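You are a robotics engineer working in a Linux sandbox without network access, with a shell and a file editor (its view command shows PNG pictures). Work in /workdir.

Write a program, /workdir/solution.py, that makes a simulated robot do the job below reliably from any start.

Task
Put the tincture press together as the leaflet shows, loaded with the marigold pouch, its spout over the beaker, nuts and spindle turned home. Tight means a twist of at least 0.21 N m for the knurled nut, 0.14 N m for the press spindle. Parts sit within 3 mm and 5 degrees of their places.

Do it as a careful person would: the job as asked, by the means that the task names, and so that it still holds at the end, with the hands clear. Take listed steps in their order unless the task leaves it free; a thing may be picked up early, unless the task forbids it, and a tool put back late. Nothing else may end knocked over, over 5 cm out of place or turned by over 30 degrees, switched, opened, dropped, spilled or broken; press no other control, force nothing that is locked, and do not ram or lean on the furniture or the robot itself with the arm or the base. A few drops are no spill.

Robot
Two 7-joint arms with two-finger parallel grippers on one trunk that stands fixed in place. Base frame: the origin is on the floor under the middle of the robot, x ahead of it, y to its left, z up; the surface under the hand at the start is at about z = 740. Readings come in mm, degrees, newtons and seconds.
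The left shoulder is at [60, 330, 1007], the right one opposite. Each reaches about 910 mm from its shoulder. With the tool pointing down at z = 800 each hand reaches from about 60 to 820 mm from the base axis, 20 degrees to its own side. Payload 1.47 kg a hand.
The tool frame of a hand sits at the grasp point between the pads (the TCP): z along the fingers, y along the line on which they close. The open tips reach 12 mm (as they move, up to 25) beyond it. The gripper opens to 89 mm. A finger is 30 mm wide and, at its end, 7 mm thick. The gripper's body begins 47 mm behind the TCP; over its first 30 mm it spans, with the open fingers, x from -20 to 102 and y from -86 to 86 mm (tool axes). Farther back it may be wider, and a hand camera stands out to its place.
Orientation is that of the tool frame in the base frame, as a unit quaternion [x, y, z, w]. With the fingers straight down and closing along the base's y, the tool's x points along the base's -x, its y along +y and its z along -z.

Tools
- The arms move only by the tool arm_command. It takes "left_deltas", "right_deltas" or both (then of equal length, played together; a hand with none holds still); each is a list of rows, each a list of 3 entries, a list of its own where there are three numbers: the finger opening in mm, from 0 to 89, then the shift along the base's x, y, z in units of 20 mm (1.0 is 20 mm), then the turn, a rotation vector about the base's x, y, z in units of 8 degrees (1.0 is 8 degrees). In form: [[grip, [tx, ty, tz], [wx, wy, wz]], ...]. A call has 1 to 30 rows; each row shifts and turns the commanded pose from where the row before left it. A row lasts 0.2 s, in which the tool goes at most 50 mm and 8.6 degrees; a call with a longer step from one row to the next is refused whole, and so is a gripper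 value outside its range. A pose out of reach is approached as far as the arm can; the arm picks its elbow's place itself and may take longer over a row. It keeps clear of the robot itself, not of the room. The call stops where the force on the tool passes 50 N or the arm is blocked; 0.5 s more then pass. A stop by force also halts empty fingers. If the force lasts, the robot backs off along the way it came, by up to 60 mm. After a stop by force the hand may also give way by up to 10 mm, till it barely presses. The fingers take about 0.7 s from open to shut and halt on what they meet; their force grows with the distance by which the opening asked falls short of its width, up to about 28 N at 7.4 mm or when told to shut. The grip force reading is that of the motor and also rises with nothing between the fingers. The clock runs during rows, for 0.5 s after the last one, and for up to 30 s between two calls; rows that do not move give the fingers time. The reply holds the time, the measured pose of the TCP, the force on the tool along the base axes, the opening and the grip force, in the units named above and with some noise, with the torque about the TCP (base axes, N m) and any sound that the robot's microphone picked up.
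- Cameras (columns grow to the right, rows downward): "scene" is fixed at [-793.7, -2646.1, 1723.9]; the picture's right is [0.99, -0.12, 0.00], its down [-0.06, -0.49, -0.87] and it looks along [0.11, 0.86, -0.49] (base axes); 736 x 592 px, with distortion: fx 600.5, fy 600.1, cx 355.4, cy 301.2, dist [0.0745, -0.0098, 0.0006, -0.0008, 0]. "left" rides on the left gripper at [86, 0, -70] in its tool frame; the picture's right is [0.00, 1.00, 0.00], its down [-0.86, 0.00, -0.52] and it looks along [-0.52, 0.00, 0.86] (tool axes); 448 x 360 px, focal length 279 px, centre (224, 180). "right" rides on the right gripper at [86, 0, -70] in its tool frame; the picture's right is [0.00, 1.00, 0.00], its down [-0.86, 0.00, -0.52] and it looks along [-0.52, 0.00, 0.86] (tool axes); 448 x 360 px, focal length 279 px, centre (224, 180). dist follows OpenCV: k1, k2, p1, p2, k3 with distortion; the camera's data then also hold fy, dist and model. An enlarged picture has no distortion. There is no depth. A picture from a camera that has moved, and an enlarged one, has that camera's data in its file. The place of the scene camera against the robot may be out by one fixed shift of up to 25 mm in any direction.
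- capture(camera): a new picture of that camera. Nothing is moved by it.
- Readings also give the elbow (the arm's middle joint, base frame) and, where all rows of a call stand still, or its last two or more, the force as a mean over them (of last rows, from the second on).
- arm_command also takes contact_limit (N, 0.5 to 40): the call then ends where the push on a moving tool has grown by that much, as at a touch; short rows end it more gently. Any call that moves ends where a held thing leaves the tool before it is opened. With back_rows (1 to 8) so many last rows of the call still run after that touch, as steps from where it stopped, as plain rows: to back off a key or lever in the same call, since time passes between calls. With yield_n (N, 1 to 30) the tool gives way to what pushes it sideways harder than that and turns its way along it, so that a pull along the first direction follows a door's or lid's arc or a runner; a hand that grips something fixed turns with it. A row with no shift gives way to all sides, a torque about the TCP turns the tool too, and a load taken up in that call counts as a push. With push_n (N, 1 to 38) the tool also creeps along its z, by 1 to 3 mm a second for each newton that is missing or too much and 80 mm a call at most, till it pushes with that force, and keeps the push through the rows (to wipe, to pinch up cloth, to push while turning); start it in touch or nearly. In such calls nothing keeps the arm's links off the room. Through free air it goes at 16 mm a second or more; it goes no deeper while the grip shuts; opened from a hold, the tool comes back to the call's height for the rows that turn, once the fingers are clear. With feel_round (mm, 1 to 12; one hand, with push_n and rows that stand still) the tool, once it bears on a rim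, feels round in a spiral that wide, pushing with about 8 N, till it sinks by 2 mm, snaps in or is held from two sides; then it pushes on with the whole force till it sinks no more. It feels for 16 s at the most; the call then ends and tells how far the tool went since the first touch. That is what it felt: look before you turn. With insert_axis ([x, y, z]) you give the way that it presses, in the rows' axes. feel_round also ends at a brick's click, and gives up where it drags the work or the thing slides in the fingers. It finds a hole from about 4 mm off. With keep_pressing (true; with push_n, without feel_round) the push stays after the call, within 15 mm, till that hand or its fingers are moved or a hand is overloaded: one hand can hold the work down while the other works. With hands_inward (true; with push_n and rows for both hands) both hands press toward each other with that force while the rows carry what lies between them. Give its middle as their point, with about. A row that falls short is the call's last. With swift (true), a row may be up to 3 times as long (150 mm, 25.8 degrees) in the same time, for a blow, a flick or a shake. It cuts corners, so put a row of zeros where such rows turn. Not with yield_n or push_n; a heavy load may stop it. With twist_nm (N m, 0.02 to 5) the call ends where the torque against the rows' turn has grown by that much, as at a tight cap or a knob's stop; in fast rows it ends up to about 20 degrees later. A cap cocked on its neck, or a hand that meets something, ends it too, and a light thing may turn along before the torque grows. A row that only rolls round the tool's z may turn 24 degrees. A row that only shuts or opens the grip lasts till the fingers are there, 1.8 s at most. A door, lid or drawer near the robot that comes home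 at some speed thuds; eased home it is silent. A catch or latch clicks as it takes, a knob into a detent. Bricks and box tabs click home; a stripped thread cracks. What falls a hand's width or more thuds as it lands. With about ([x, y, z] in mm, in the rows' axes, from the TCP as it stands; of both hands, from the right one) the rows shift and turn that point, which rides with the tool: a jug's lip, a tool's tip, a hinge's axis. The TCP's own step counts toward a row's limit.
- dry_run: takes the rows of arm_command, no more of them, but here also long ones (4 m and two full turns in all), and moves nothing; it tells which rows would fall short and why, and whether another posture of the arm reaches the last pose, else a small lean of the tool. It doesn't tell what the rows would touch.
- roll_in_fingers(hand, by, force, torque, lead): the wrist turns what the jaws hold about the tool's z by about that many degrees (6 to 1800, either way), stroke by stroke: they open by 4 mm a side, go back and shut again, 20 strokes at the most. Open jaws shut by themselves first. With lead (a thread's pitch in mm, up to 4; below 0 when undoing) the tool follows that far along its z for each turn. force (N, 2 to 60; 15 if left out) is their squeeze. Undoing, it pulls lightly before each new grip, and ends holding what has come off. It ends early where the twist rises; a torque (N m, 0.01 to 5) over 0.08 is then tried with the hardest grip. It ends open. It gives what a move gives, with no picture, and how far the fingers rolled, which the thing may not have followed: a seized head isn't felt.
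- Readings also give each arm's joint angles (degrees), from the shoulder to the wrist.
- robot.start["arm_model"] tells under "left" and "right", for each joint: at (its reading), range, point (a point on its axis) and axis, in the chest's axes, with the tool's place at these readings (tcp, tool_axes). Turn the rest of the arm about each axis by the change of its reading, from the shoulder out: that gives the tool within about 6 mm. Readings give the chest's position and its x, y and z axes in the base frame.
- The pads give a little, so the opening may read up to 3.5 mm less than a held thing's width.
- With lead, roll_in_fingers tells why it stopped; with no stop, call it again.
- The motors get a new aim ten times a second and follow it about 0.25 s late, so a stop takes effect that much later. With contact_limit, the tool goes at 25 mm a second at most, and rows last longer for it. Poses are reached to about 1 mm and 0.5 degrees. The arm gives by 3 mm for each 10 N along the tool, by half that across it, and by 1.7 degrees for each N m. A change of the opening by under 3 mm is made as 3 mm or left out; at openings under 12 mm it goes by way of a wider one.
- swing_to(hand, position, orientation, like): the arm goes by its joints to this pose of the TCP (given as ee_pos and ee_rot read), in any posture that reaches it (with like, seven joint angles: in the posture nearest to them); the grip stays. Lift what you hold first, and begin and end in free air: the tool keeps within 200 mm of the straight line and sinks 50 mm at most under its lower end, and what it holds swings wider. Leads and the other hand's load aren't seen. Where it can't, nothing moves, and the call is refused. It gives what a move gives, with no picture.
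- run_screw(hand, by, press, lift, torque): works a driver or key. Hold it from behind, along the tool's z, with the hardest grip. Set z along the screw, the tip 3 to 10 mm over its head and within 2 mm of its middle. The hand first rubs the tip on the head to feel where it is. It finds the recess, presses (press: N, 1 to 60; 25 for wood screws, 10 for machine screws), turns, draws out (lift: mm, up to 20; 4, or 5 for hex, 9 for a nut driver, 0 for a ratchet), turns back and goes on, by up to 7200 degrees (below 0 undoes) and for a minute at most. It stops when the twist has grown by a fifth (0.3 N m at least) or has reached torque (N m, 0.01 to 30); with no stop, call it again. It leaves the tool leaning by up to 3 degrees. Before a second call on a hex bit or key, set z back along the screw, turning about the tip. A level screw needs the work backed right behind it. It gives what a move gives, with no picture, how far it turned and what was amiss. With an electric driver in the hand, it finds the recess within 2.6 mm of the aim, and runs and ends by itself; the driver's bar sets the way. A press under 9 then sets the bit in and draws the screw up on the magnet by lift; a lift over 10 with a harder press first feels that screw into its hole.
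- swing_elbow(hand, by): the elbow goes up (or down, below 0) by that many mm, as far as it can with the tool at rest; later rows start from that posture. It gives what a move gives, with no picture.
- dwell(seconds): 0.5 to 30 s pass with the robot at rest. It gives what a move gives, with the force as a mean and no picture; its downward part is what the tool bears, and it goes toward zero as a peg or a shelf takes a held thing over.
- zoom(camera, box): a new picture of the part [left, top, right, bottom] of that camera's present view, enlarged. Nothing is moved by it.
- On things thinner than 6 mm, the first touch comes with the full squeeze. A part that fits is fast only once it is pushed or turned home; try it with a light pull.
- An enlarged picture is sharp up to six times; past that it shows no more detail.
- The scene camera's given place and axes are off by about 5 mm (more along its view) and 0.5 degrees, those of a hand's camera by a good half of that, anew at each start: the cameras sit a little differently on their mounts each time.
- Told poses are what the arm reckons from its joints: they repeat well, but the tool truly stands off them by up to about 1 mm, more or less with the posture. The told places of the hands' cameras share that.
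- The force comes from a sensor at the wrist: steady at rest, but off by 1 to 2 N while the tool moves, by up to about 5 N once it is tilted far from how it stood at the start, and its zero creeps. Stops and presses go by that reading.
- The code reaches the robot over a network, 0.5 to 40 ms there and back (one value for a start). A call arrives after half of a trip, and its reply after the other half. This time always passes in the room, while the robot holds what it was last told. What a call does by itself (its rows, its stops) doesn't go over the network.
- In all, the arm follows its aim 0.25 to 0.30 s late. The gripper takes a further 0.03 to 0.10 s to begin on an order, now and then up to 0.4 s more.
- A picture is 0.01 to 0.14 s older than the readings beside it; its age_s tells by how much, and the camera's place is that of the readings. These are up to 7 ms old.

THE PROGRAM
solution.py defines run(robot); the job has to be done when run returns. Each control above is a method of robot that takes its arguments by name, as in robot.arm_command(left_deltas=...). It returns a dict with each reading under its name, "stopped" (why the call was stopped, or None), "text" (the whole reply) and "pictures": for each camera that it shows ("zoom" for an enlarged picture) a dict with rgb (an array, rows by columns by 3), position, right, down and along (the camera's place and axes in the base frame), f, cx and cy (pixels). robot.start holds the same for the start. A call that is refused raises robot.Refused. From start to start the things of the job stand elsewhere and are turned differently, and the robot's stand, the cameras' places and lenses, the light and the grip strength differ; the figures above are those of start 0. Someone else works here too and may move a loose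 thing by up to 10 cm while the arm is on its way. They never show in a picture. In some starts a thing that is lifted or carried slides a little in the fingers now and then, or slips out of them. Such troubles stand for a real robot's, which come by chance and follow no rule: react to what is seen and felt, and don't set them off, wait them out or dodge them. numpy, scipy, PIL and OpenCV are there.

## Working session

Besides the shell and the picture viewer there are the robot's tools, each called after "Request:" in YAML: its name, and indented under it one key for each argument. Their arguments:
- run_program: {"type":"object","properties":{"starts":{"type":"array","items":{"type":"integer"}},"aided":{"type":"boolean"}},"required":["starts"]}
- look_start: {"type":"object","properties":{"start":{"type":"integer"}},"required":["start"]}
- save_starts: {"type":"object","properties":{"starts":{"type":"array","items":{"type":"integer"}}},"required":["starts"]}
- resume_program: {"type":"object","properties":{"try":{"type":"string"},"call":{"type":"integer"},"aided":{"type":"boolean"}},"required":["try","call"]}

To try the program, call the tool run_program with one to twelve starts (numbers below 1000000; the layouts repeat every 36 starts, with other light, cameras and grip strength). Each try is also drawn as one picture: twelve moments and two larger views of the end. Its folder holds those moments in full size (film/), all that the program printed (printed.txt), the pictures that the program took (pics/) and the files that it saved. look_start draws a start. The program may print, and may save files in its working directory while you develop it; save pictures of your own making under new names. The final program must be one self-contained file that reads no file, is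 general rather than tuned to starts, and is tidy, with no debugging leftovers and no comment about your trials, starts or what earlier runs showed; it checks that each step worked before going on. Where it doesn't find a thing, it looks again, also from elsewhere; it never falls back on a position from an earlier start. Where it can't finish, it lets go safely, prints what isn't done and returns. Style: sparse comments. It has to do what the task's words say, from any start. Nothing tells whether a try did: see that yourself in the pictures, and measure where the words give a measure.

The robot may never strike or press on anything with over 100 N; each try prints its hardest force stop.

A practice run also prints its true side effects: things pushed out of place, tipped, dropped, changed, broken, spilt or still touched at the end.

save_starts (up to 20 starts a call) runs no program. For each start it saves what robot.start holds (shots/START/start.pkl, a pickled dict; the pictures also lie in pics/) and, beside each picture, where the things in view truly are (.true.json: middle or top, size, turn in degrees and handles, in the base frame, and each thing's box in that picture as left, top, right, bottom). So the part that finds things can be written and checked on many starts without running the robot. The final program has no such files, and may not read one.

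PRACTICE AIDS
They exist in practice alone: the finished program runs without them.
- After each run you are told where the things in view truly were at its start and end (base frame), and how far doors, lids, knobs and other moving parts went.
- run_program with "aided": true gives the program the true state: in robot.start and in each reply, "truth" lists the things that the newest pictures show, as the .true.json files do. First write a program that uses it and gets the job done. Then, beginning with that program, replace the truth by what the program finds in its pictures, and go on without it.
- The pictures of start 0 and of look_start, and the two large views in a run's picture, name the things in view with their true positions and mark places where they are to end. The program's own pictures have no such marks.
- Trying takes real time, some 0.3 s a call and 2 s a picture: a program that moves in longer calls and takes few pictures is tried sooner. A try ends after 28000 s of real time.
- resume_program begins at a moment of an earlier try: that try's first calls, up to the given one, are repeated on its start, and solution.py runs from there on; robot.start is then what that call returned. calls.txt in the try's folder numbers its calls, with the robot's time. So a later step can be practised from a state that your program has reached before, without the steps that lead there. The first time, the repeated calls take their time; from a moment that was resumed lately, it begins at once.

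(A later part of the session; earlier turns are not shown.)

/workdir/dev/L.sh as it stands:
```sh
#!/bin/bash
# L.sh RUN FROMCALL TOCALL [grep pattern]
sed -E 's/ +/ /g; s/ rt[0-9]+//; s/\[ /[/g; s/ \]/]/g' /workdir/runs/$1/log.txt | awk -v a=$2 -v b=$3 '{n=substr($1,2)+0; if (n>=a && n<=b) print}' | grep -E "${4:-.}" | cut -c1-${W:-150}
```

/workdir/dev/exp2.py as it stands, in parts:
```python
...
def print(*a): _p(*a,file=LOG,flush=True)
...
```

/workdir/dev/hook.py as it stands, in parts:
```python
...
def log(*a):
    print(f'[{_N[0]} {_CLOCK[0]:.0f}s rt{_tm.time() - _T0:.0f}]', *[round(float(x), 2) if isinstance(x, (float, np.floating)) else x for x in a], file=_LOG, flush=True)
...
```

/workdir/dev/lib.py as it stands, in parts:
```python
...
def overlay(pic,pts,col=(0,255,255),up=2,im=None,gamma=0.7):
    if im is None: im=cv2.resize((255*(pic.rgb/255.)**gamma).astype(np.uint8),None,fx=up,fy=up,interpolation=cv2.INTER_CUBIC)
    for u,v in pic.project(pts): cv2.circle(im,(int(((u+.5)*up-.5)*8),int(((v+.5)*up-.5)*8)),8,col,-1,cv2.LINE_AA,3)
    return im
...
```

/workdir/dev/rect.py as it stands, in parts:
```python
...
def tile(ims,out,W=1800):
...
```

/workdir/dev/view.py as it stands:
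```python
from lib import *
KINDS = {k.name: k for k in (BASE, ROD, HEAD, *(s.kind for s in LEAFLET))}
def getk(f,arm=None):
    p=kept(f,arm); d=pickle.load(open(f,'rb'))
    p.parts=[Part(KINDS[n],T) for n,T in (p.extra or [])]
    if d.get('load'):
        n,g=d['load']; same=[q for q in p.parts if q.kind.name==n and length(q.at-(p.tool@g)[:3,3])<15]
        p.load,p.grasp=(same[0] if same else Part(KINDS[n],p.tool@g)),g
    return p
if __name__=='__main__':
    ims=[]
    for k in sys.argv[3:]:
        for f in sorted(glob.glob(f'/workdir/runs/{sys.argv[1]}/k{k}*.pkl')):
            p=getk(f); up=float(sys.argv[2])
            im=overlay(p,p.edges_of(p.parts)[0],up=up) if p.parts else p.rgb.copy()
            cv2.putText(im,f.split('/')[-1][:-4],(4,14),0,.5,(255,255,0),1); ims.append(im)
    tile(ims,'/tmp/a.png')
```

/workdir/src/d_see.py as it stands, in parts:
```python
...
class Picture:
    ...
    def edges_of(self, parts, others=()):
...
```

View /tmp/a.png

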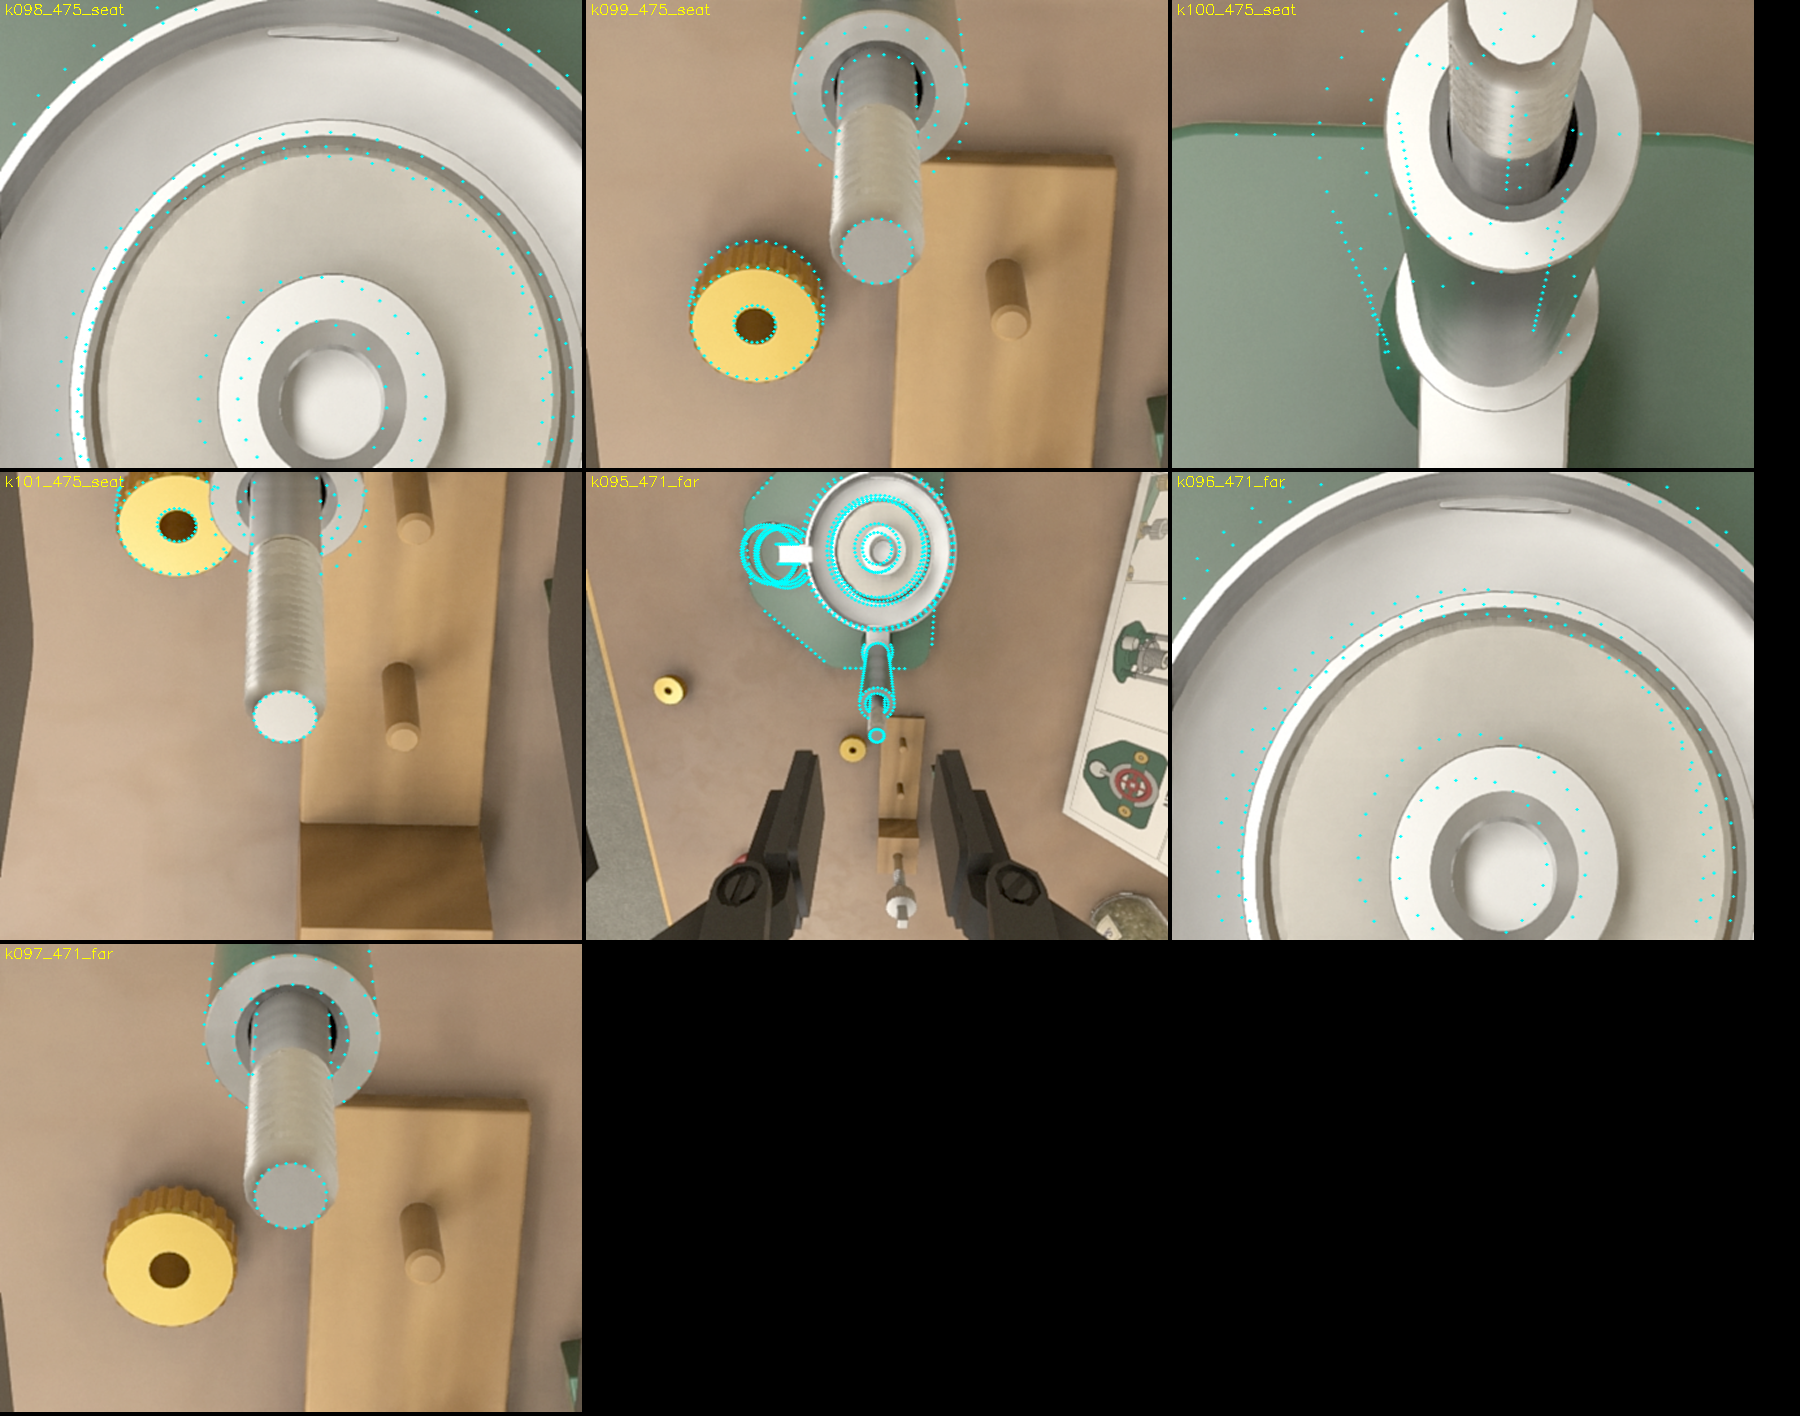

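```bash
cd /workdir; cat dev/e3.py; for r in 031 032 033; do echo == $r; wc -l runs/${r}_start75/log.txt; done; W=140 dev/L.sh 033_start75 0 10000 | head -80
```

```text
def run(robot):
    job = Job(Spy(robot)); arm = job.arms[1]; R = job.robot
    arm.opening = 0; pivot = np.array([657.9, -101.87, 940]); home = pose((0, 0, -0.3)) @ arm.aim
    def yaw():
        arm.capture(); t = min((t for t in R.truth if 'nut' in t['name']), key=lambda t: length(np.array(t['centre']) - pivot)); return t['yaw']
    def turn(a, rate, **o):
        n = int(abs(a) / rate + .5); arm.play([turned(arm.aim, -a * k / n * UP, pivot) for k in range(1, n + 1)], **o)
        return f'{a}@{rate} T {arm.torque[2]:.2f} gap {arm.gap} grip {R.last["right_grasp_force"]} tool {yaw_of(arm.tool):.0f} F {arm.force} {"STOP" if arm.stopped else ""}'
    def back(T=home):
        arm.grip(38); arm.move([T]); arm.grip(0)
    arm.grip(0); log('base', turn(124, 8), yaw())
    back(); arm.read(R.arm_command(right_deltas=[[0, [0, 0, 0], [0, 0, -23 / 8]]] * 6)); arm.aim = turned(home, -138 * UP, home[:3, 3]); log('fast', yaw())
    back(); arm.play([raised(arm.aim, -2)] * 2); log('push', arm.force, turn(64, 8), yaw())
    back(); arm.play([raised(arm.aim, 2)] * 2); log('pull', arm.force, turn(64, 8), yaw())
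    back(raised(home, 7)); log('high', turn(64, 8), yaw())
    for d in (10, -10):
        back(home @ pose((d, 0, 0))); log('offcentre', d, turn(64, 8), yaw())
    back(turned(raised(home, 3), 20 * home[:3, 1], pivot)); log('tilt', turn(64, 8), yaw())
    back(turned(raised(home, 1), 4 * home[:3, 0], pivot)); log('roll', turn(64, 8), yaw())
    y = yaw()
    for k in range(5):
        back(turned(home, (wrap(y + 15 - 120, 30) - 6) * UP, pivot)); t = arm.torque[2]; y = yaw(); log('hammer', t, arm.gap, y)
    for k in range(3):
        back(turned(home, wrap(y + 15 - 120, 30) * UP, pivot))
        arm.play([turned(arm.aim, -a * UP, pivot) for a in (8, 0, 8, 0, 8, 0, 8, 0, 8)]); y = yaw(); log('rock', arm.torque[2], y)
    log([t for t in R.truth if 'nut' in t['name']][0])
== 031
50 runs/031_start75/log.txt
== 032
11 runs/032_start75/log.txt
== 033
18 runs/033_start75/log.txt
[5 948s] base 124@8 T -0.03 gap 27.6 grip 24.9 tool -4 F [0.9 -0.2 0.5] -84.0
[10 956s] fast -84.0
[16 966s] push [-0.5 -1.7 4.3] 64@8 T -0.07 gap 27.2 grip 24.7 tool 56 F [-0.6 -2. 0.8] -84.0
[22 974s] pull [2.5 0.3 -3.8] 64@8 T -0.02 gap 27.6 grip 25.2 tool 56 F [0.8 -0.7 0.5] -84.0
[27 980s] high 64@8 T -0.02 gap 27.6 grip 25.1 tool 56 F [0.8 -0.4 0.7] -84.0
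[32 987s] offcentre 10 64@8 T -0.02 gap 27.6 grip 25.3 tool 56 F [0.9 -1.5 0.6] -84.0
[37 994s] offcentre -10 64@8 T -0.01 gap 27.6 grip 24.9 tool 56 F [0.1 -1.3 0.4] -84.0
[42 1001s] tilt 64@8 T -0.01 gap 27.6 grip 24.3 tool 56 F [0.7 -0.7 0.1] -84.0
[47 1008s] roll 64@8 T 0.01 gap 28.0 grip 24.8 tool 56 F [0.2 -0.8 0.6] -84.0
[52 1012s] hammer 0.05 27.6 -84.0
[56 1015s] hammer 0.06 27.6 -84.0
[60 1018s] hammer -0.02 27.6 -84.0
[64 1021s] hammer -0.02 27.6 -84.0
[68 1024s] hammer 0.0 27.6 -84.0
[73 1030s] rock 0.22 -85.0
[78 1036s] rock 0.21 -85.0
[83 1041s] rock 0.24 -85.0
[83 1041s] {'name': 'knurled nut', 'centre': [658.0, -102.0, 939.0], 'size': [28.0, 28.0, 16.0], 'yaw': -85.0, 'tilt': 0, 'foot_top_z': [931
```

```bash
cd /workdir; sed -n '/^def run/,$p' runs/031_start75/solution.py | head -60; W=120 dev/L.sh 031_start75 0 10000 | awk 'NR%2==1' | head -90
```

```text
def run(robot):
    job = Job(Spy(robot)); arm = job.arms[1]; R = job.robot
    arm.opening = 19.7; pivot = np.array([657.9, -101.87, 940])
    def yaw():
        arm.capture(); t = min((t for t in R.truth if 'nut' in t['name']), key=lambda t: length(np.array(t['centre']) - pivot)); return t['yaw'], t['centre'], [t['yaw'] for t in R.truth if 'crossbar' in t['name']]
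    def torques(n):
        v = []
        for _ in range(n): arm.play([arm.aim]); v.append(arm.torque[2])
        return (np.array(v) * 100).round().astype(int), R.last['right_grasp_force'], arm.gap
    def turn(a, rate):
        n = int(abs(a) / rate + .5); arm.play([raised(turned(arm.aim, -a * k / n * UP, pivot), -a * k / n * 1.25 / 360) for k in range(1, n + 1)])
    log(torques(6), yaw(), yaw_of(arm.tool))
    turn(60, 6)
    for k in range(22):
        log('A', 60 + 3 * k, round(yaw_of(arm.tool), 1), torques(5), yaw()); turn(3, 1.5)
    arm.grip(0); log('shut', torques(5))
    for k in range(10):
        turn(4, 2); log('B', round(yaw_of(arm.tool), 1), torques(4), yaw())
    arm.grip(38); log('open', torques(4), yaw())
    for tq in (0.3, 0.4, 0.6):
        r = R.roll_in_fingers(hand='right', by=60, force=60, torque=tq, lead=1.25); arm.read(r); arm.aim = arm.tool; arm.opening = arm.gap
        log('roll', tq, [l for l in r['text'].split('\n') if 'roll' in l or 'stop' in l or 'stroke' in l], yaw(), yaw_of(arm.tool))
    arm.grip(0)
    for k in range(12):
        turn(-3, 1.5); log('C', round(yaw_of(arm.tool), 1), torques(4), yaw())
[9 948s] (array([0, 0, 0, 0, 0, 0]), 19.9, 27.2) (15.0, [658.0, -102.0, 939.0], [90.0]) 120.0
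[23 959s] A 63 57.0 (array([0, 0, 0, 0, 0]), 19.9, 27.2) (-48.0, [658.0, -102.0, 939.0], [90.0])
[37 968s] A 69 51.2 (array([2, 2, 1, 2, 2]), 19.5, 27.2) (-54.0, [658.0, -102.0, 939.0], [90.0])
[51 978s] A 75 45.3 (array([-1, 7, 6, 0, -2]), 19.7, 27.2) (-59.0, [658.0, -102.0, 939.0], [90.0])
[65 987s] A 81 39.4 (array([12, 12, 3, 3, 0]), 19.4, 27.2) (-65.0, [658.0, -102.0, 939.0], [90.0])
[79 997s] A 87 33.2 (array([10, 11, 3, 12, 4]), 19.9, 27.2) (-71.0, [658.0, -102.0, 939.0], [90.0])
[93 1006s] A 93 27.7 (array([11, 8, 16, 12, 9]), 19.4, 27.2) (-76.0, [658.0, -102.0, 939.0], [90.0])
[107 1016s] A 99 21.3 (array([25, 10, 8, 15, 6]), 20.0, 27.2) (-81.0, [658.0, -102.0, 939.0], [90.0])
[121 1025s] A 105 15.6 (array([14, 17, 5, 6, 9]), 21.4, 27.6) (-81.0, [658.0, -102.0, 939.0], [90.0])
[135 1034s] A 111 9.3 (array([10, 0, 11, -2, 10]), 21.2, 28.0) (-81.0, [658.0, -102.0, 939.0], [90.0])
[149 1044s] A 117 3.2 (array([-1, -7, 0, -6, -2]), 20.9, 27.6) (-81.0, [658.0, -102.0, 939.0], [90.0])
[163 1053s] A 123 -2.7 (array([-9, -11, -2, -7, -12]), 19.7, 27.2) (-81.0, [658.0, -102.0, 939.0], [90.0])
[176 1063s] B -9.5 (array([18, 9, 9, 12]), 24.7, 27.2) (-82.0, [658.0, -102.0, 939.0], [90.0])
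[188 1071s] B -17.7 (array([11, 9, 14, 5]), 25.2, 27.6) (-84.0, [658.0, -102.0, 939.0], [90.0])
[200 1079s] B -25.7 (array([12, 5, -2, 0]), 24.9, 28.0) (-84.0, [658.0, -102.0, 939.0], [90.0])
[212 1086s] B -33.9 (array([-2, -11, -10, -12]), 24.5, 27.6) (-84.0, [658.0, -102.0, 939.0], [90.0])
[224 1094s] B -41.4 (array([21, 15, 14, 12]), 24.9, 27.2) (-84.0, [658.0, -102.0, 939.0], [90.0])
[236 1102s] open (array([-1, -1, -1, -1]), 0.1, 37.6) (-84.0, [658.0, -102.0, 939.0], [90.0])
[240 1125s] roll 0.4 ['fingers rolled: 60.0', 'strokes: 2'] (-85.0, [658.0, -102.0, 939.0], [90.0]) -105.11
[249 1144s] C -101.1 (array([-7, 0, -1, -6]), 25.2, 27.2) (-85.0, [658.0, -102.0, 939.0], [90.0])
[261 1152s] C -95.3 (array([-13, -9, -7, -9]), 24.8, 27.2) (-82.0, [658.0, -102.0, 939.0], [90.0])
[273 1160s] C -89.4 (array([-16, -11, -11, -9]), 24.3, 27.2) (-77.0, [658.0, -102.0, 939.0], [90.0])
[285 1168s] C -83.4 (array([-12, -13, -12, -13]), 25.3, 27.2) (-71.0, [658.0, -102.0, 939.0], [90.0])
[297 1176s] C -77.1 (array([-9, -8, -7, -8]), 25.0, 27.2) (-64.0, [658.0, -102.0, 939.0], [90.0])
[309 1184s] C -71.0 (array([-5, -5, -7, -4]), 25.0, 27.2) (-58.0, [658.0, -102.0, 939.0], [90.0])
```

```bash
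cd /workdir; W=170 dev/L.sh 029_start75 0 1000000 'SCREW|TROUBLE|LEFT knurled' | head -24; W=140 dev/L.sh 032_start75 0 10000;  sed -n '/^def run/,$p' runs/032_start75/solution.py | head -30
```

```text
[455 523s] LEFT knurled nut 0.67 [-0.37 -0.3 -0. 0. 0. 0.] ERR [-0.5 0.6 1.] yaw -135.0 tilt 0/0.0 true [658. 42. 938.]
[461 531s] SCREW left [90. -0. 0.] 210 0.68 [657.81 41.75 938.96] ERR [-0.2 -0.2 1.] yaw -135.0 tilt 0/0.0 true [658. 42. 938.]
[580 772s] LEFT knurled nut 0.63 [0.33 0.29 -0. 0. 0. -0.] ERR [-0.6 -0.6 1.] yaw -68.0 tilt 0/0.0 true [658. -102. 938.]
[584 776s] SCREW right [120. -0. 0.] 210 0.62 [657.76 -101.86 938.99] ERR [-0.2 0.1 1.] yaw -68.0 tilt 0/0.0 true [658. -102. 938.]
[2466 3189s] TROUBLE Trouble('the knurled nut does not get tight') [('knurled nut', [657.0, -102.0, 939.0], 0), ('knurled nut', [659.0, 42.0, 939.0], 0)]
[2473 3194s] SCREW right [120. -0. 0.] 210 0.57 [654.28 -97.22 938.99] ERR [-2.7 4.8 8.] yaw -105.0 tilt 0/0.0 true [657. -102. 931.]
[5 947s] 60@8 T -0.01 gap 27.2 tool 60 F [0.9 -0.5 0.8] (-45.0, [90.0])
[7 949s] S1 64@8 T -0.02 gap 27.6 tool -4 F [1. -0.2 0.5] (-83.0, [90.0])
[9 951s] S1 64@8 T 0.14 gap 27.2 tool -68 F [-0.6 -0.1 1.1] (-84.0, [90.0])
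[11 955s] REACH ['right hand out of reach, approached as far as the arm can: row 7 (row 7: joint 7 at its end (1 is at the shoulder); short 
[13 957s] REACH ['right hand out of reach, approached as far as the arm can: row 1 (row 1: joint 7 at its end (1 is at the shoulder); short 
[14 957s] S2 92@23 T -0.09 gap 27.6 tool 176 F [0.5 -1.4 0.4] (-84.0, [90.0])
[15 958s] REACH ['right hand out of reach, approached as far as the arm can: row 1 (row 1: joint 7 at its end (1 is at the shoulder); short 
[16 958s] S2 92@23 T -0.07 gap 27.6 tool 176 F [0.4 -1.4 0.6] (-84.0, [90.0])
[18 959s] REACH ['right hand out of reach, approached as far as the arm can: row 1 (row 1: joint 7 at its end (1 is at the shoulder); short 
[24 964s] undo -3@1.5 T -0.22 gap 27.6 tool 179 F [1. -0.7 0.7] -3@1.5 T -0.19 gap 28.0 tool -178 F [0.9 -0.9 0.5] -3@1.5 T -0.16 gap 28.0 t
[29 968s] undo -3@1.5 T -0.07 gap 28.0 tool -169 F [0.7 -0.9 0.5] -3@1.5 T -0.05 gap 27.6 tool -166 F [0.9 -0.9 0.7] -3@1.5 T -0.03 gap 27.6
def run(robot):
    job = Job(Spy(robot)); arm = job.arms[1]; R = job.robot
    arm.opening = 0; pivot = np.array([657.9, -101.87, 940])
    def yaw():
        arm.capture(); t = min((t for t in R.truth if 'nut' in t['name']), key=lambda t: length(np.array(t['centre']) - pivot)); return t['yaw'], [t['yaw'] for t in R.truth if 'crossbar' in t['name']]
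    def turn(a, rate, **o):
        n = int(abs(a) / rate + .5)
        arm.read(R.arm_command(right_deltas=[[arm.opening, [0, 0, 0], [0, 0, -a / n / 8]]] * n, **o)); arm.aim = arm.tool
        return f'{a}@{rate} T {arm.torque[2]:.2f} gap {arm.gap} tool {yaw_of(arm.tool):.0f} F {arm.force} {"STOP" if arm.stopped else ""}'
    def back(to):
        arm.grip(38); turn(wrap(yaw_of(arm.tool) - to), 20); arm.grip(0)
    arm.grip(0); log(turn(60, 8), yaw())
    log('S1', turn(64, 8), yaw())
    log('S1', turn(64, 8), yaw())
    back(120); log('S2', turn(92, 23), yaw())
    log('S2', turn(92, 23), yaw())
    back(120); log('undo', turn(-3, 1.5), turn(-3, 1.5), turn(-3, 1.5), turn(-3, 1.5), yaw())
    log('undo', turn(-3, 1.5), turn(-3, 1.5), turn(-3, 1.5), turn(-3, 1.5), yaw())
```

```bash
cd /workdir; W=170 dev/L.sh 029_start75 660 2466 'turn' | sed -n '1,6p;400,404p'; cat > /tmp/p.py <<'E'
import re,numpy as np, matplotlib
E
python - <<'E'
import re,numpy as np,cv2
L=[l for l in open('/workdir/runs/029_start75/log.txt') if ' turn ' in l]
rows=[]
for l in L:
    n=int(l[1:].split()[0])
    if not 650<n<2466: continue
    v=[float(x) for x in re.findall(r'-?\d+\.?\d*(?:e-?\d+)?',l.split('turn')[1])]
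    rows.append([n]+v)
R=np.array(rows); print(R.shape)
# n,to_go,angle,meas,fx,fy,fz,twist,px,py,z
st=np.cumsum(np.diff(R[:,2],prepend=0)<-5)
for s in np.unique(st):
    r=R[st==s]
    print(s,int(r[0,0]),len(r),'to_go',r[0,1],'piv',r[-1,8:10],'z',r[-1,10],'F',np.abs(r[:,4:7]).max(0).round(1),'tw max',r[:,7].max(), 'hi at',[int(a) for a in r[r[:,7]>0.2,2]][:25])
E
```

```text
[660 971s] turn -9.84 87.84 87.48 [0.23 0.24 0.05] 0.14 [657.9 -101.86] 960.1 False
[661 972s] turn -10.44 88.44 87.84 [0.21 0.14 0.11] 0.08 [657.9 -101.86] 960.1 False
[662 973s] turn -11.04 89.04 88.68 [0.19 -0.1 0.24] 0.07 [657.9 -101.86] 960.1 False
[663 974s] turn -11.64 89.64 89.04 [0.19 -0.12 0.21] 0.07 [657.9 -101.86] 960.1 False
[664 977s] turn -17.04 95.04 95.04 [0. -0.1 -0.1] -0.09 [657.9 -101.88] 960.1 True
[665 978s] turn -17.64 95.64 95.29 [0.11 -0.36 -0.07] 0.15 [657.9 -101.88] 960.1 False
[1063 1471s] turn -366.77 25.46 25.06 [-0.16 0.09 -0.13] 0.21 [657.73 -101.97] 959.2 False
[1064 1472s] turn -367.37 26.06 25.7 [-0.3 0.03 -0.21] 0.18 [657.73 -101.97] 959.2 False
[1065 1473s] turn -367.97 26.66 26.51 [-0.24 -0.06 -0.21] 0.18 [657.73 -101.97] 959.2 False
[1066 1474s] turn -368.57 27.26 26.76 [-0.25 -0.06 -0.26] 0.18 [657.73 -101.97] 959.3 False
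[1067 1475s] turn -369.17 27.86 27.41 [-0.35 0.12 -0.3] 0.15 [657.73 -101.97] 959.3 False
(1800, 11)
0 651 150 to_go -4.44 piv [ 657.89 -101.91] z 960.1 F [1.9 2.7 2.9] tw max 0.29 hi at [96, 97, 98, 99, 100, 129, 132, 135, 160, 160, 161, 163, 164, 194, 196]
1 803 232 to_go -131.69 piv [ 657.73 -101.97] z 959.5 F [3.6 3.3 3.5] tw max 0.27 hi at [13, 13, 16, 17, 44, 45, 46, 46, 49, 76, 76, 106, 107, 107, 108, 109, 139, 140, 169, 170, 170, 172, 200, 202, 203]
2 1037 241 to_go -341.31 piv [ 657.65 -101.95] z 959.4 F [2.3 1.7 3. ] tw max 0.29 hi at [22, 23, 24, 25, 50, 51, 53, 54, 54, 80, 82, 83, 84, 86, 112, 113, 114, 114, 142, 144, 172, 173, 173, 174, 175]
3 1280 238 to_go -551.4 piv [ 657.84 -101.99] z 959.5 F [3.9 2.1 3.2] tw max 0.26 hi at [23, 23, 24, 25, 26, 26, 30, 55, 55, 56, 57, 57, 58, 84, 86, 86, 87, 87, 88, 89, 90, 90, 91, 115, 116]
4 1520 227 to_go -761.24 piv [ 657.83 -101.98] z 960.1 F [3.2 2.1 3.2] tw max 0.29 hi at [26, 27, 28, 28, 29, 30, 56, 57, 58, 58, 59, 59, 61, 61, 86, 87, 87, 90, 116, 117, 118, 120, 121, 121, 122]
5 1749 241 to_go -971.31 piv [ 657.72 -102.08] z 959.6 F [3.1 1.4 3. ] tw max 0.27 hi at [0, 2, 3, 27, 28, 29, 30, 31, 34, 58, 59, 60, 60, 61, 61, 62, 88, 89, 90, 90, 91, 119, 120, 120, 122]
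6 1992 231 to_go -1181.28 piv [ 657.53 -101.92] z 959.8 F [2.9 1.5 2.9] tw max 0.28 hi at [1, 1, 2, 3, 4, 29, 30, 32, 32, 33, 34, 59, 60, 60, 61, 61, 62, 63, 63, 64, 89, 89, 90, 91, 92]
7 2225 240 to_go -1391.02 piv [ 657.45 -101.95] z 960.4 F [2.9 1.4 1.1] tw max 0.28 hi at [0, 1, 1, 2, 3, 3, 5, 31, 31, 32, 32, 34, 36, 60, 61, 62, 63, 64, 92, 93, 95, 95, 120, 122, 123]
```

```bash
cd /workdir; for r in 72 77 78; do echo == $r; W=150 dev/L.sh 029_start$r 0 1300 | awk '/PLAN press spindle/{f=1} f' | head -19 | tail -14; done
```

```text
== 72
[693 992s] grip 27.7 [0.21 -0.5 -0.33] grasp [-0.24 0. -0.88] y -0.68
[695 994s] load press spindle 0.42 0.39 [-0.9 0.2 -0.05 0.11 0.14 0.] ERR [-3.1 1. 0.6] yaw -90.0 tilt 0/0.3 true [588. -380. 789.]
[698 999s] still 0.54 [-3.26 -0.2 0. 0. 0. 2.55]
[699 999s] load press spindle 0.48 0.48 [1.64 0.6 -0.09 0.07 0.06 -0.] ERR [-1.4 -0.6 0.7] yaw -10.0 tilt 0/0.1 true [541. -123. 970.]
[703 1001s] load press spindle 0.45 0.44 [0.02 0.52 -0.01 0.02 0.08 -0.] ERR [-1.4 -0.5 0.4] yaw -10.0 tilt 0/0.2 true [558. -78. 964.]
[705 1003s] entry [-0.21 0.43 -0.12 -0.03 0.16 0.25] ERR [-1.6 -0.7 0.9] yaw -10.0 tilt 0/0.2 true [558. -78. 943.]
[706 1009s] down True 0.18 [-0.1 -0.8 1.1] [-0.52 -1.85]
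[709 1011s] LEFT press spindle 0.5 [-0.42 -0.28 0. 0. 0. 0.] ERR [-1. -0.2 0.] yaw -7.0 tilt 0/0.0 true [558. -79. 881.]
[713 1014s] SCREW right [120. -0. 0.] 210 0.45 [557.39 -79.69 881.] ERR [-0.6 -0.7 0.] yaw -7.0 tilt 0/0.0 true [558. -79. 881.]
[716 1019s] turn 1320.0 0.0 -0.1 [2.15 1.15 0.01] -0.0 [557.39 -79.69] 988.8 False
[717 1021s] turn 1248.0 72.0 71.43 [3.1 2.2 0.] 0.02 [557.56 -79.59] 988.2 False
[718 1023s] turn 1176.0 144.0 144.01 [2.8 2.3 0.] 0.04 [557.61 -79.63] 987.4 False
[719 1026s] turn 1112.0 208.0 -152.27 [3.2 2.1 0.] 0.03 [557.71 -79.4] 986.9 False
[722 1034s] turn 1112.0 0.0 -0.1 [0.17 0.03 0.05] 0.01 [557.98 -79.39] 987.7 False
== 77
[931 1219s] grip 27.6 [-0.91 -0.07 0.03] grasp [-0.55 0. 0.1] y -0.58
[933 1222s] load press spindle 0.46 0.5 [0.02 -0.11 0.03 -0.06 0.07 -0.] ERR [0.2 1.2 0.] yaw -90.0 tilt 0/0.2 true [638. -230. 789.]
[936 1225s] still 0.57 [-0.04 0.41 -0. 0. 0. -0.4]
[937 1225s] load press spindle 0.37 0.4 [0.43 -0.01 0.03 -0.02 0.04 -0.] ERR [0.5 1.2 -0.2] yaw -120.0 tilt 1/0.2 true [570. 37. 971.]
[941 1228s] load press spindle 0.32 0.36 [-0.2 0.36 0.02 0.03 0.09 -0.] ERR [1.1 0.7 -0.2] yaw -120.0 tilt 1/0.1 true [608. 69. 964.]
[943 1230s] entry [-0.35 -0.2 0.05 -0.08 0.03 0.2] ERR [0.6 0.1 0.2] yaw -120.0 tilt 1/0.1 true [608. 69. 943.]
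[944 1236s] down True 0.05 [-0.5 0.4 0.4] [-0.54 0.92]
[947 1238s] LEFT press spindle 0.53 [0.55 0.31 -0. 0. 0. 0.] ERR [0.9 1.1 -0.9] yaw -121.0 tilt 0/0.0 true [608. 69. 881.]
[953 1246s] SCREW left [90. -0. 0.] 210 0.38 [607.92 68.27 880.12] ERR [-0.1 -0.7 -0.9] yaw -121.0 tilt 0/0.0 true [608. 69. 881.]
[956 1250s] turn 1320.0 0.0 0.16 [-0.12 -0.12 -0.02] -0.01 [607.92 68.27] 988.4 False
[957 1253s] turn 1248.0 72.0 72.05 [-3.7 3.2 0.6] 0.04 [607.91 68.27] 987.8 False
[958 1256s] turn 1176.0 144.0 144.0 [-3.8 4.2 0.3] 0.02 [607.8 68.58] 987.1 False
[959 1258s] turn 1112.0 208.0 -152.01 [-1. 4.1 0.8] 0.03 [607.76 68.56] 986.4 False
[962 1266s] turn 1112.0 0.0 -0.08 [0.69 -0.11 0.08] 0.0 [607.57 68.66] 987.1 False
== 78
[1071 1390s] grip 28.1 [-0.61 -0.37 0.71] grasp [-0.49 0. 0.7] y 0.66
[1073 1393s] load press spindle 0.48 0.47 [-0.39 -1.3 0.01 0.09 0.1 -0.] ERR [-1. -1.8 -0.1] yaw -90.0 tilt 0/0.1 true [588. -330. 789.]
[1076 1397s] still 0.46 [0.26 0.47 0. 0. 0. 0.36]
[1077 1397s] load press spindle 0.42 0.45 [-0.17 -0.05 -0.06 0.13 -0.05 -0.] ERR [-0.9 -1. 0.2] yaw -81.0 tilt 1/0.3 true [509. -38. 971.]
[1081 1400s] load press spindle 0.44 0.41 [0.06 -0.09 -0.02 0.05 0.06 0.] ERR [-1.5 -1. -0.3] yaw -81.0 tilt 1/0.4 true [559. -30. 965.]
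[1083 1402s] entry [0.34 0.42 1.04 0.09 -0.05 -0.04] ERR [-1.3 -1.6 0.5] yaw -81.0 tilt 0/0.1 true [559. -29. 945.]
[1084 1408s] down True -1.56 [-0.4 0.3 1.6] [0.27 0.16]
[1087 1410s] LEFT press spindle 0.46 [5.68 2.59 -0. 0. 0. -0.] ERR [3.6 0.4 3.5] yaw -79.0 tilt 7/0.0 true [559. -28. 878.]
[1087 1410s] TROUBLE Lost('the press spindle does not sit in its place') [('press spindle', [559.0, -28.0, 938.0], 7)]
[1150 1444s] spotted handwheel 0.68 [422.85 -399.69 740.] 26.71
[1271 1497s] TROUBLE Lost('no press spindle was found') [('press spindle', [559.0, -28.0, 938.0], 7)]
 File "solution.py", line 1601, in run
 job.persist(job.fit, step)
 ~~~~~~~~~~~^^^^^^^^^^^^^^^
```

```bash
cd /workdir/dev; OMP_NUM_THREADS=1 python view.py 029_start78 1.3 "*_1063_seat" "*_1087_left" "*_1077_load"; ls ../runs/029_start78 | grep -E "_10[678][0-9]_"
```

```text
k156_1060_far.pkl
k157_1060_far.pkl
k158_1063_seat.pkl
k159_1063_seat.pkl
k160_1067_hover.pkl
k161_1070_low.pkl
k162_1073_load.pkl
k163_1076_still.pkl
k164_1077_load.pkl
k165_1081_load.pkl
k166_1087_left.pkl
```

View /tmp/a.png

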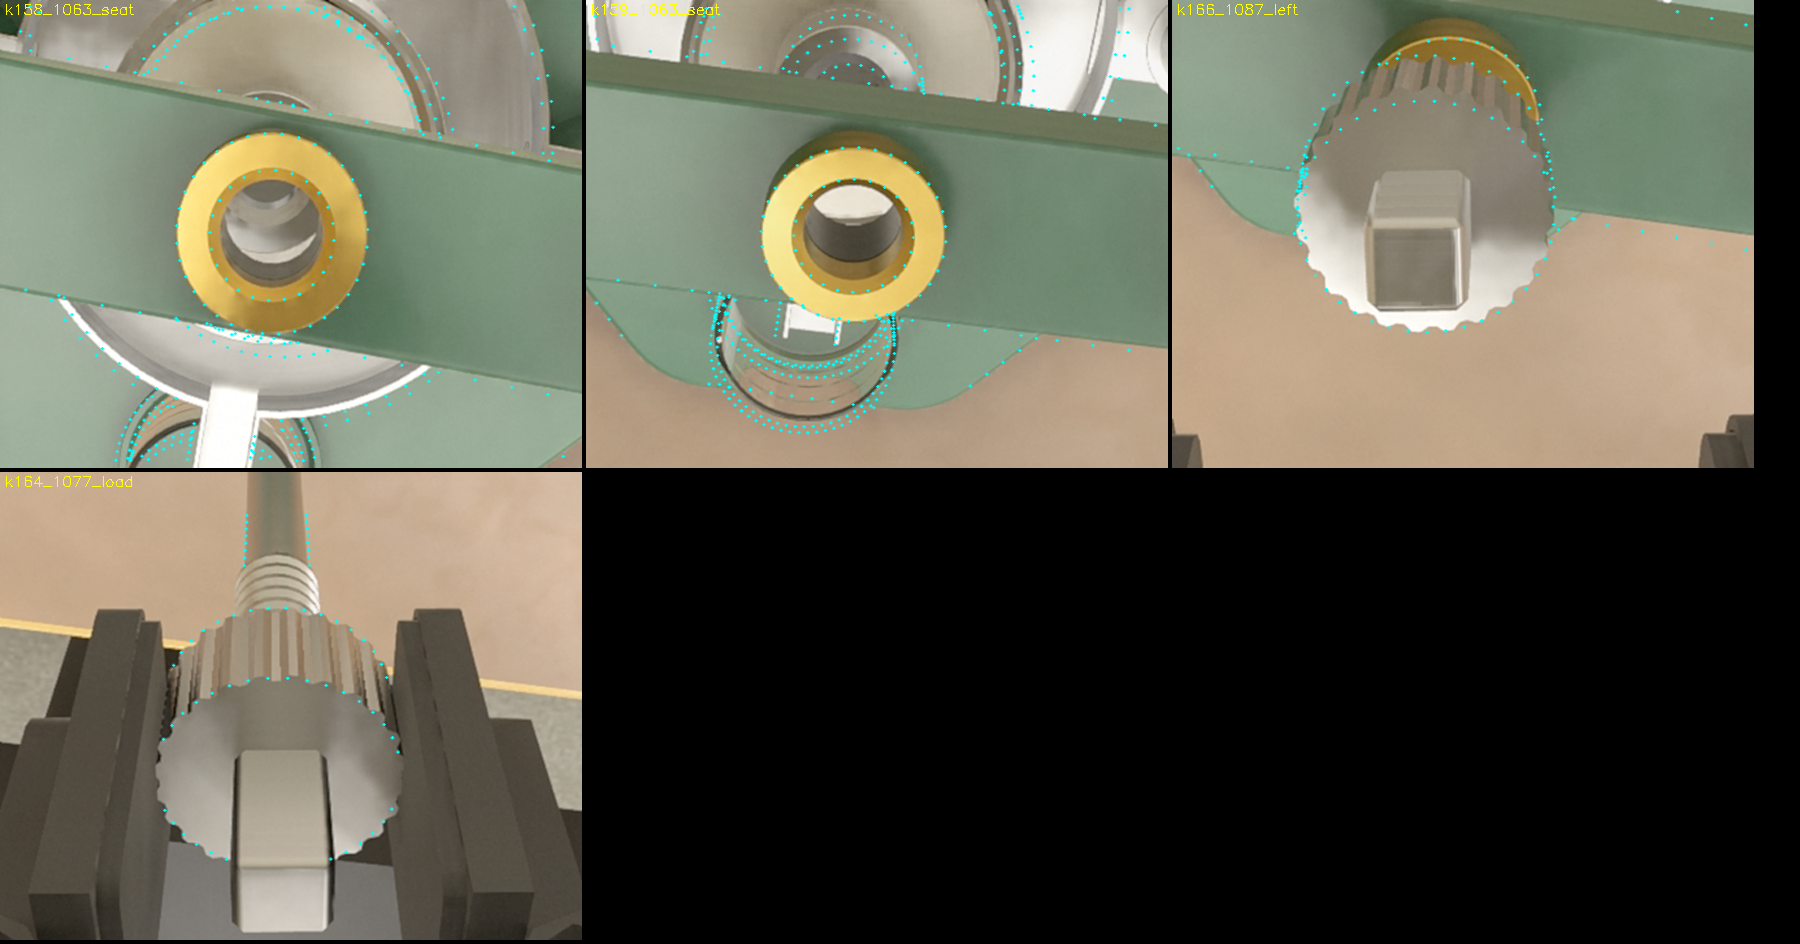

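```bash
cd /workdir
for r in 72 73 75 77 78; do W=150 dev/L.sh 029_start$r 0 1300 'LEFT (juice|drain|press basket|marigold|pressing|beaker)' | sed 's/.*LEFT//' | awk '{printf "%s | ", $1" "$(NF-2)$(NF-1)$NF} END{print ""}'; done; cd dev;  OMP_NUM_THREADS=1 python - <<'E'
from view import *
ims=[]
for r in (72,73,75,77,78):
    for f in sorted(glob.glob(f'/workdir/runs/029_start{r}/k*_left.pkl'))[4:5]:
        p=getk(f); ims.append(overlay(p,p.edges_of(p.parts)[0],up=1.3))
tile(ims,'/tmp/a.png')
E
```

```text
beaker [478.-80.754.] | juice [557.3-80.798.] | drain [559.-79.802.] | press [558.-79.802.] | marigold [559.-80.814.] | pressing [558.-79.856.] | 
beaker [478.-30.754.] | juice [557.3-30.798.] | drain [559.-30.802.] | press [559.-30.802.] | marigold [557.-32.814.] | pressing [559.-30.856.] | 
beaker [578.-28.754.] | juice [656.3-30.798.] | drain [658.-29.802.] | press [658.-29.802.] | marigold [661.-28.814.] | pressing [659.-28.856.] | 
beaker [528.70.754.] | juice [607.370.798.] | drain [608.70.802.] | press [608.69.802.] | marigold [606.67.814.] | pressing [609.68.856.] | 
beaker [478.-29.754.] | juice [557.3-30.798.] | drain [558.-30.802.] | press [558.-30.802.] | marigold [561.-28.814.] | pressing [559.-28.856.] | 
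```

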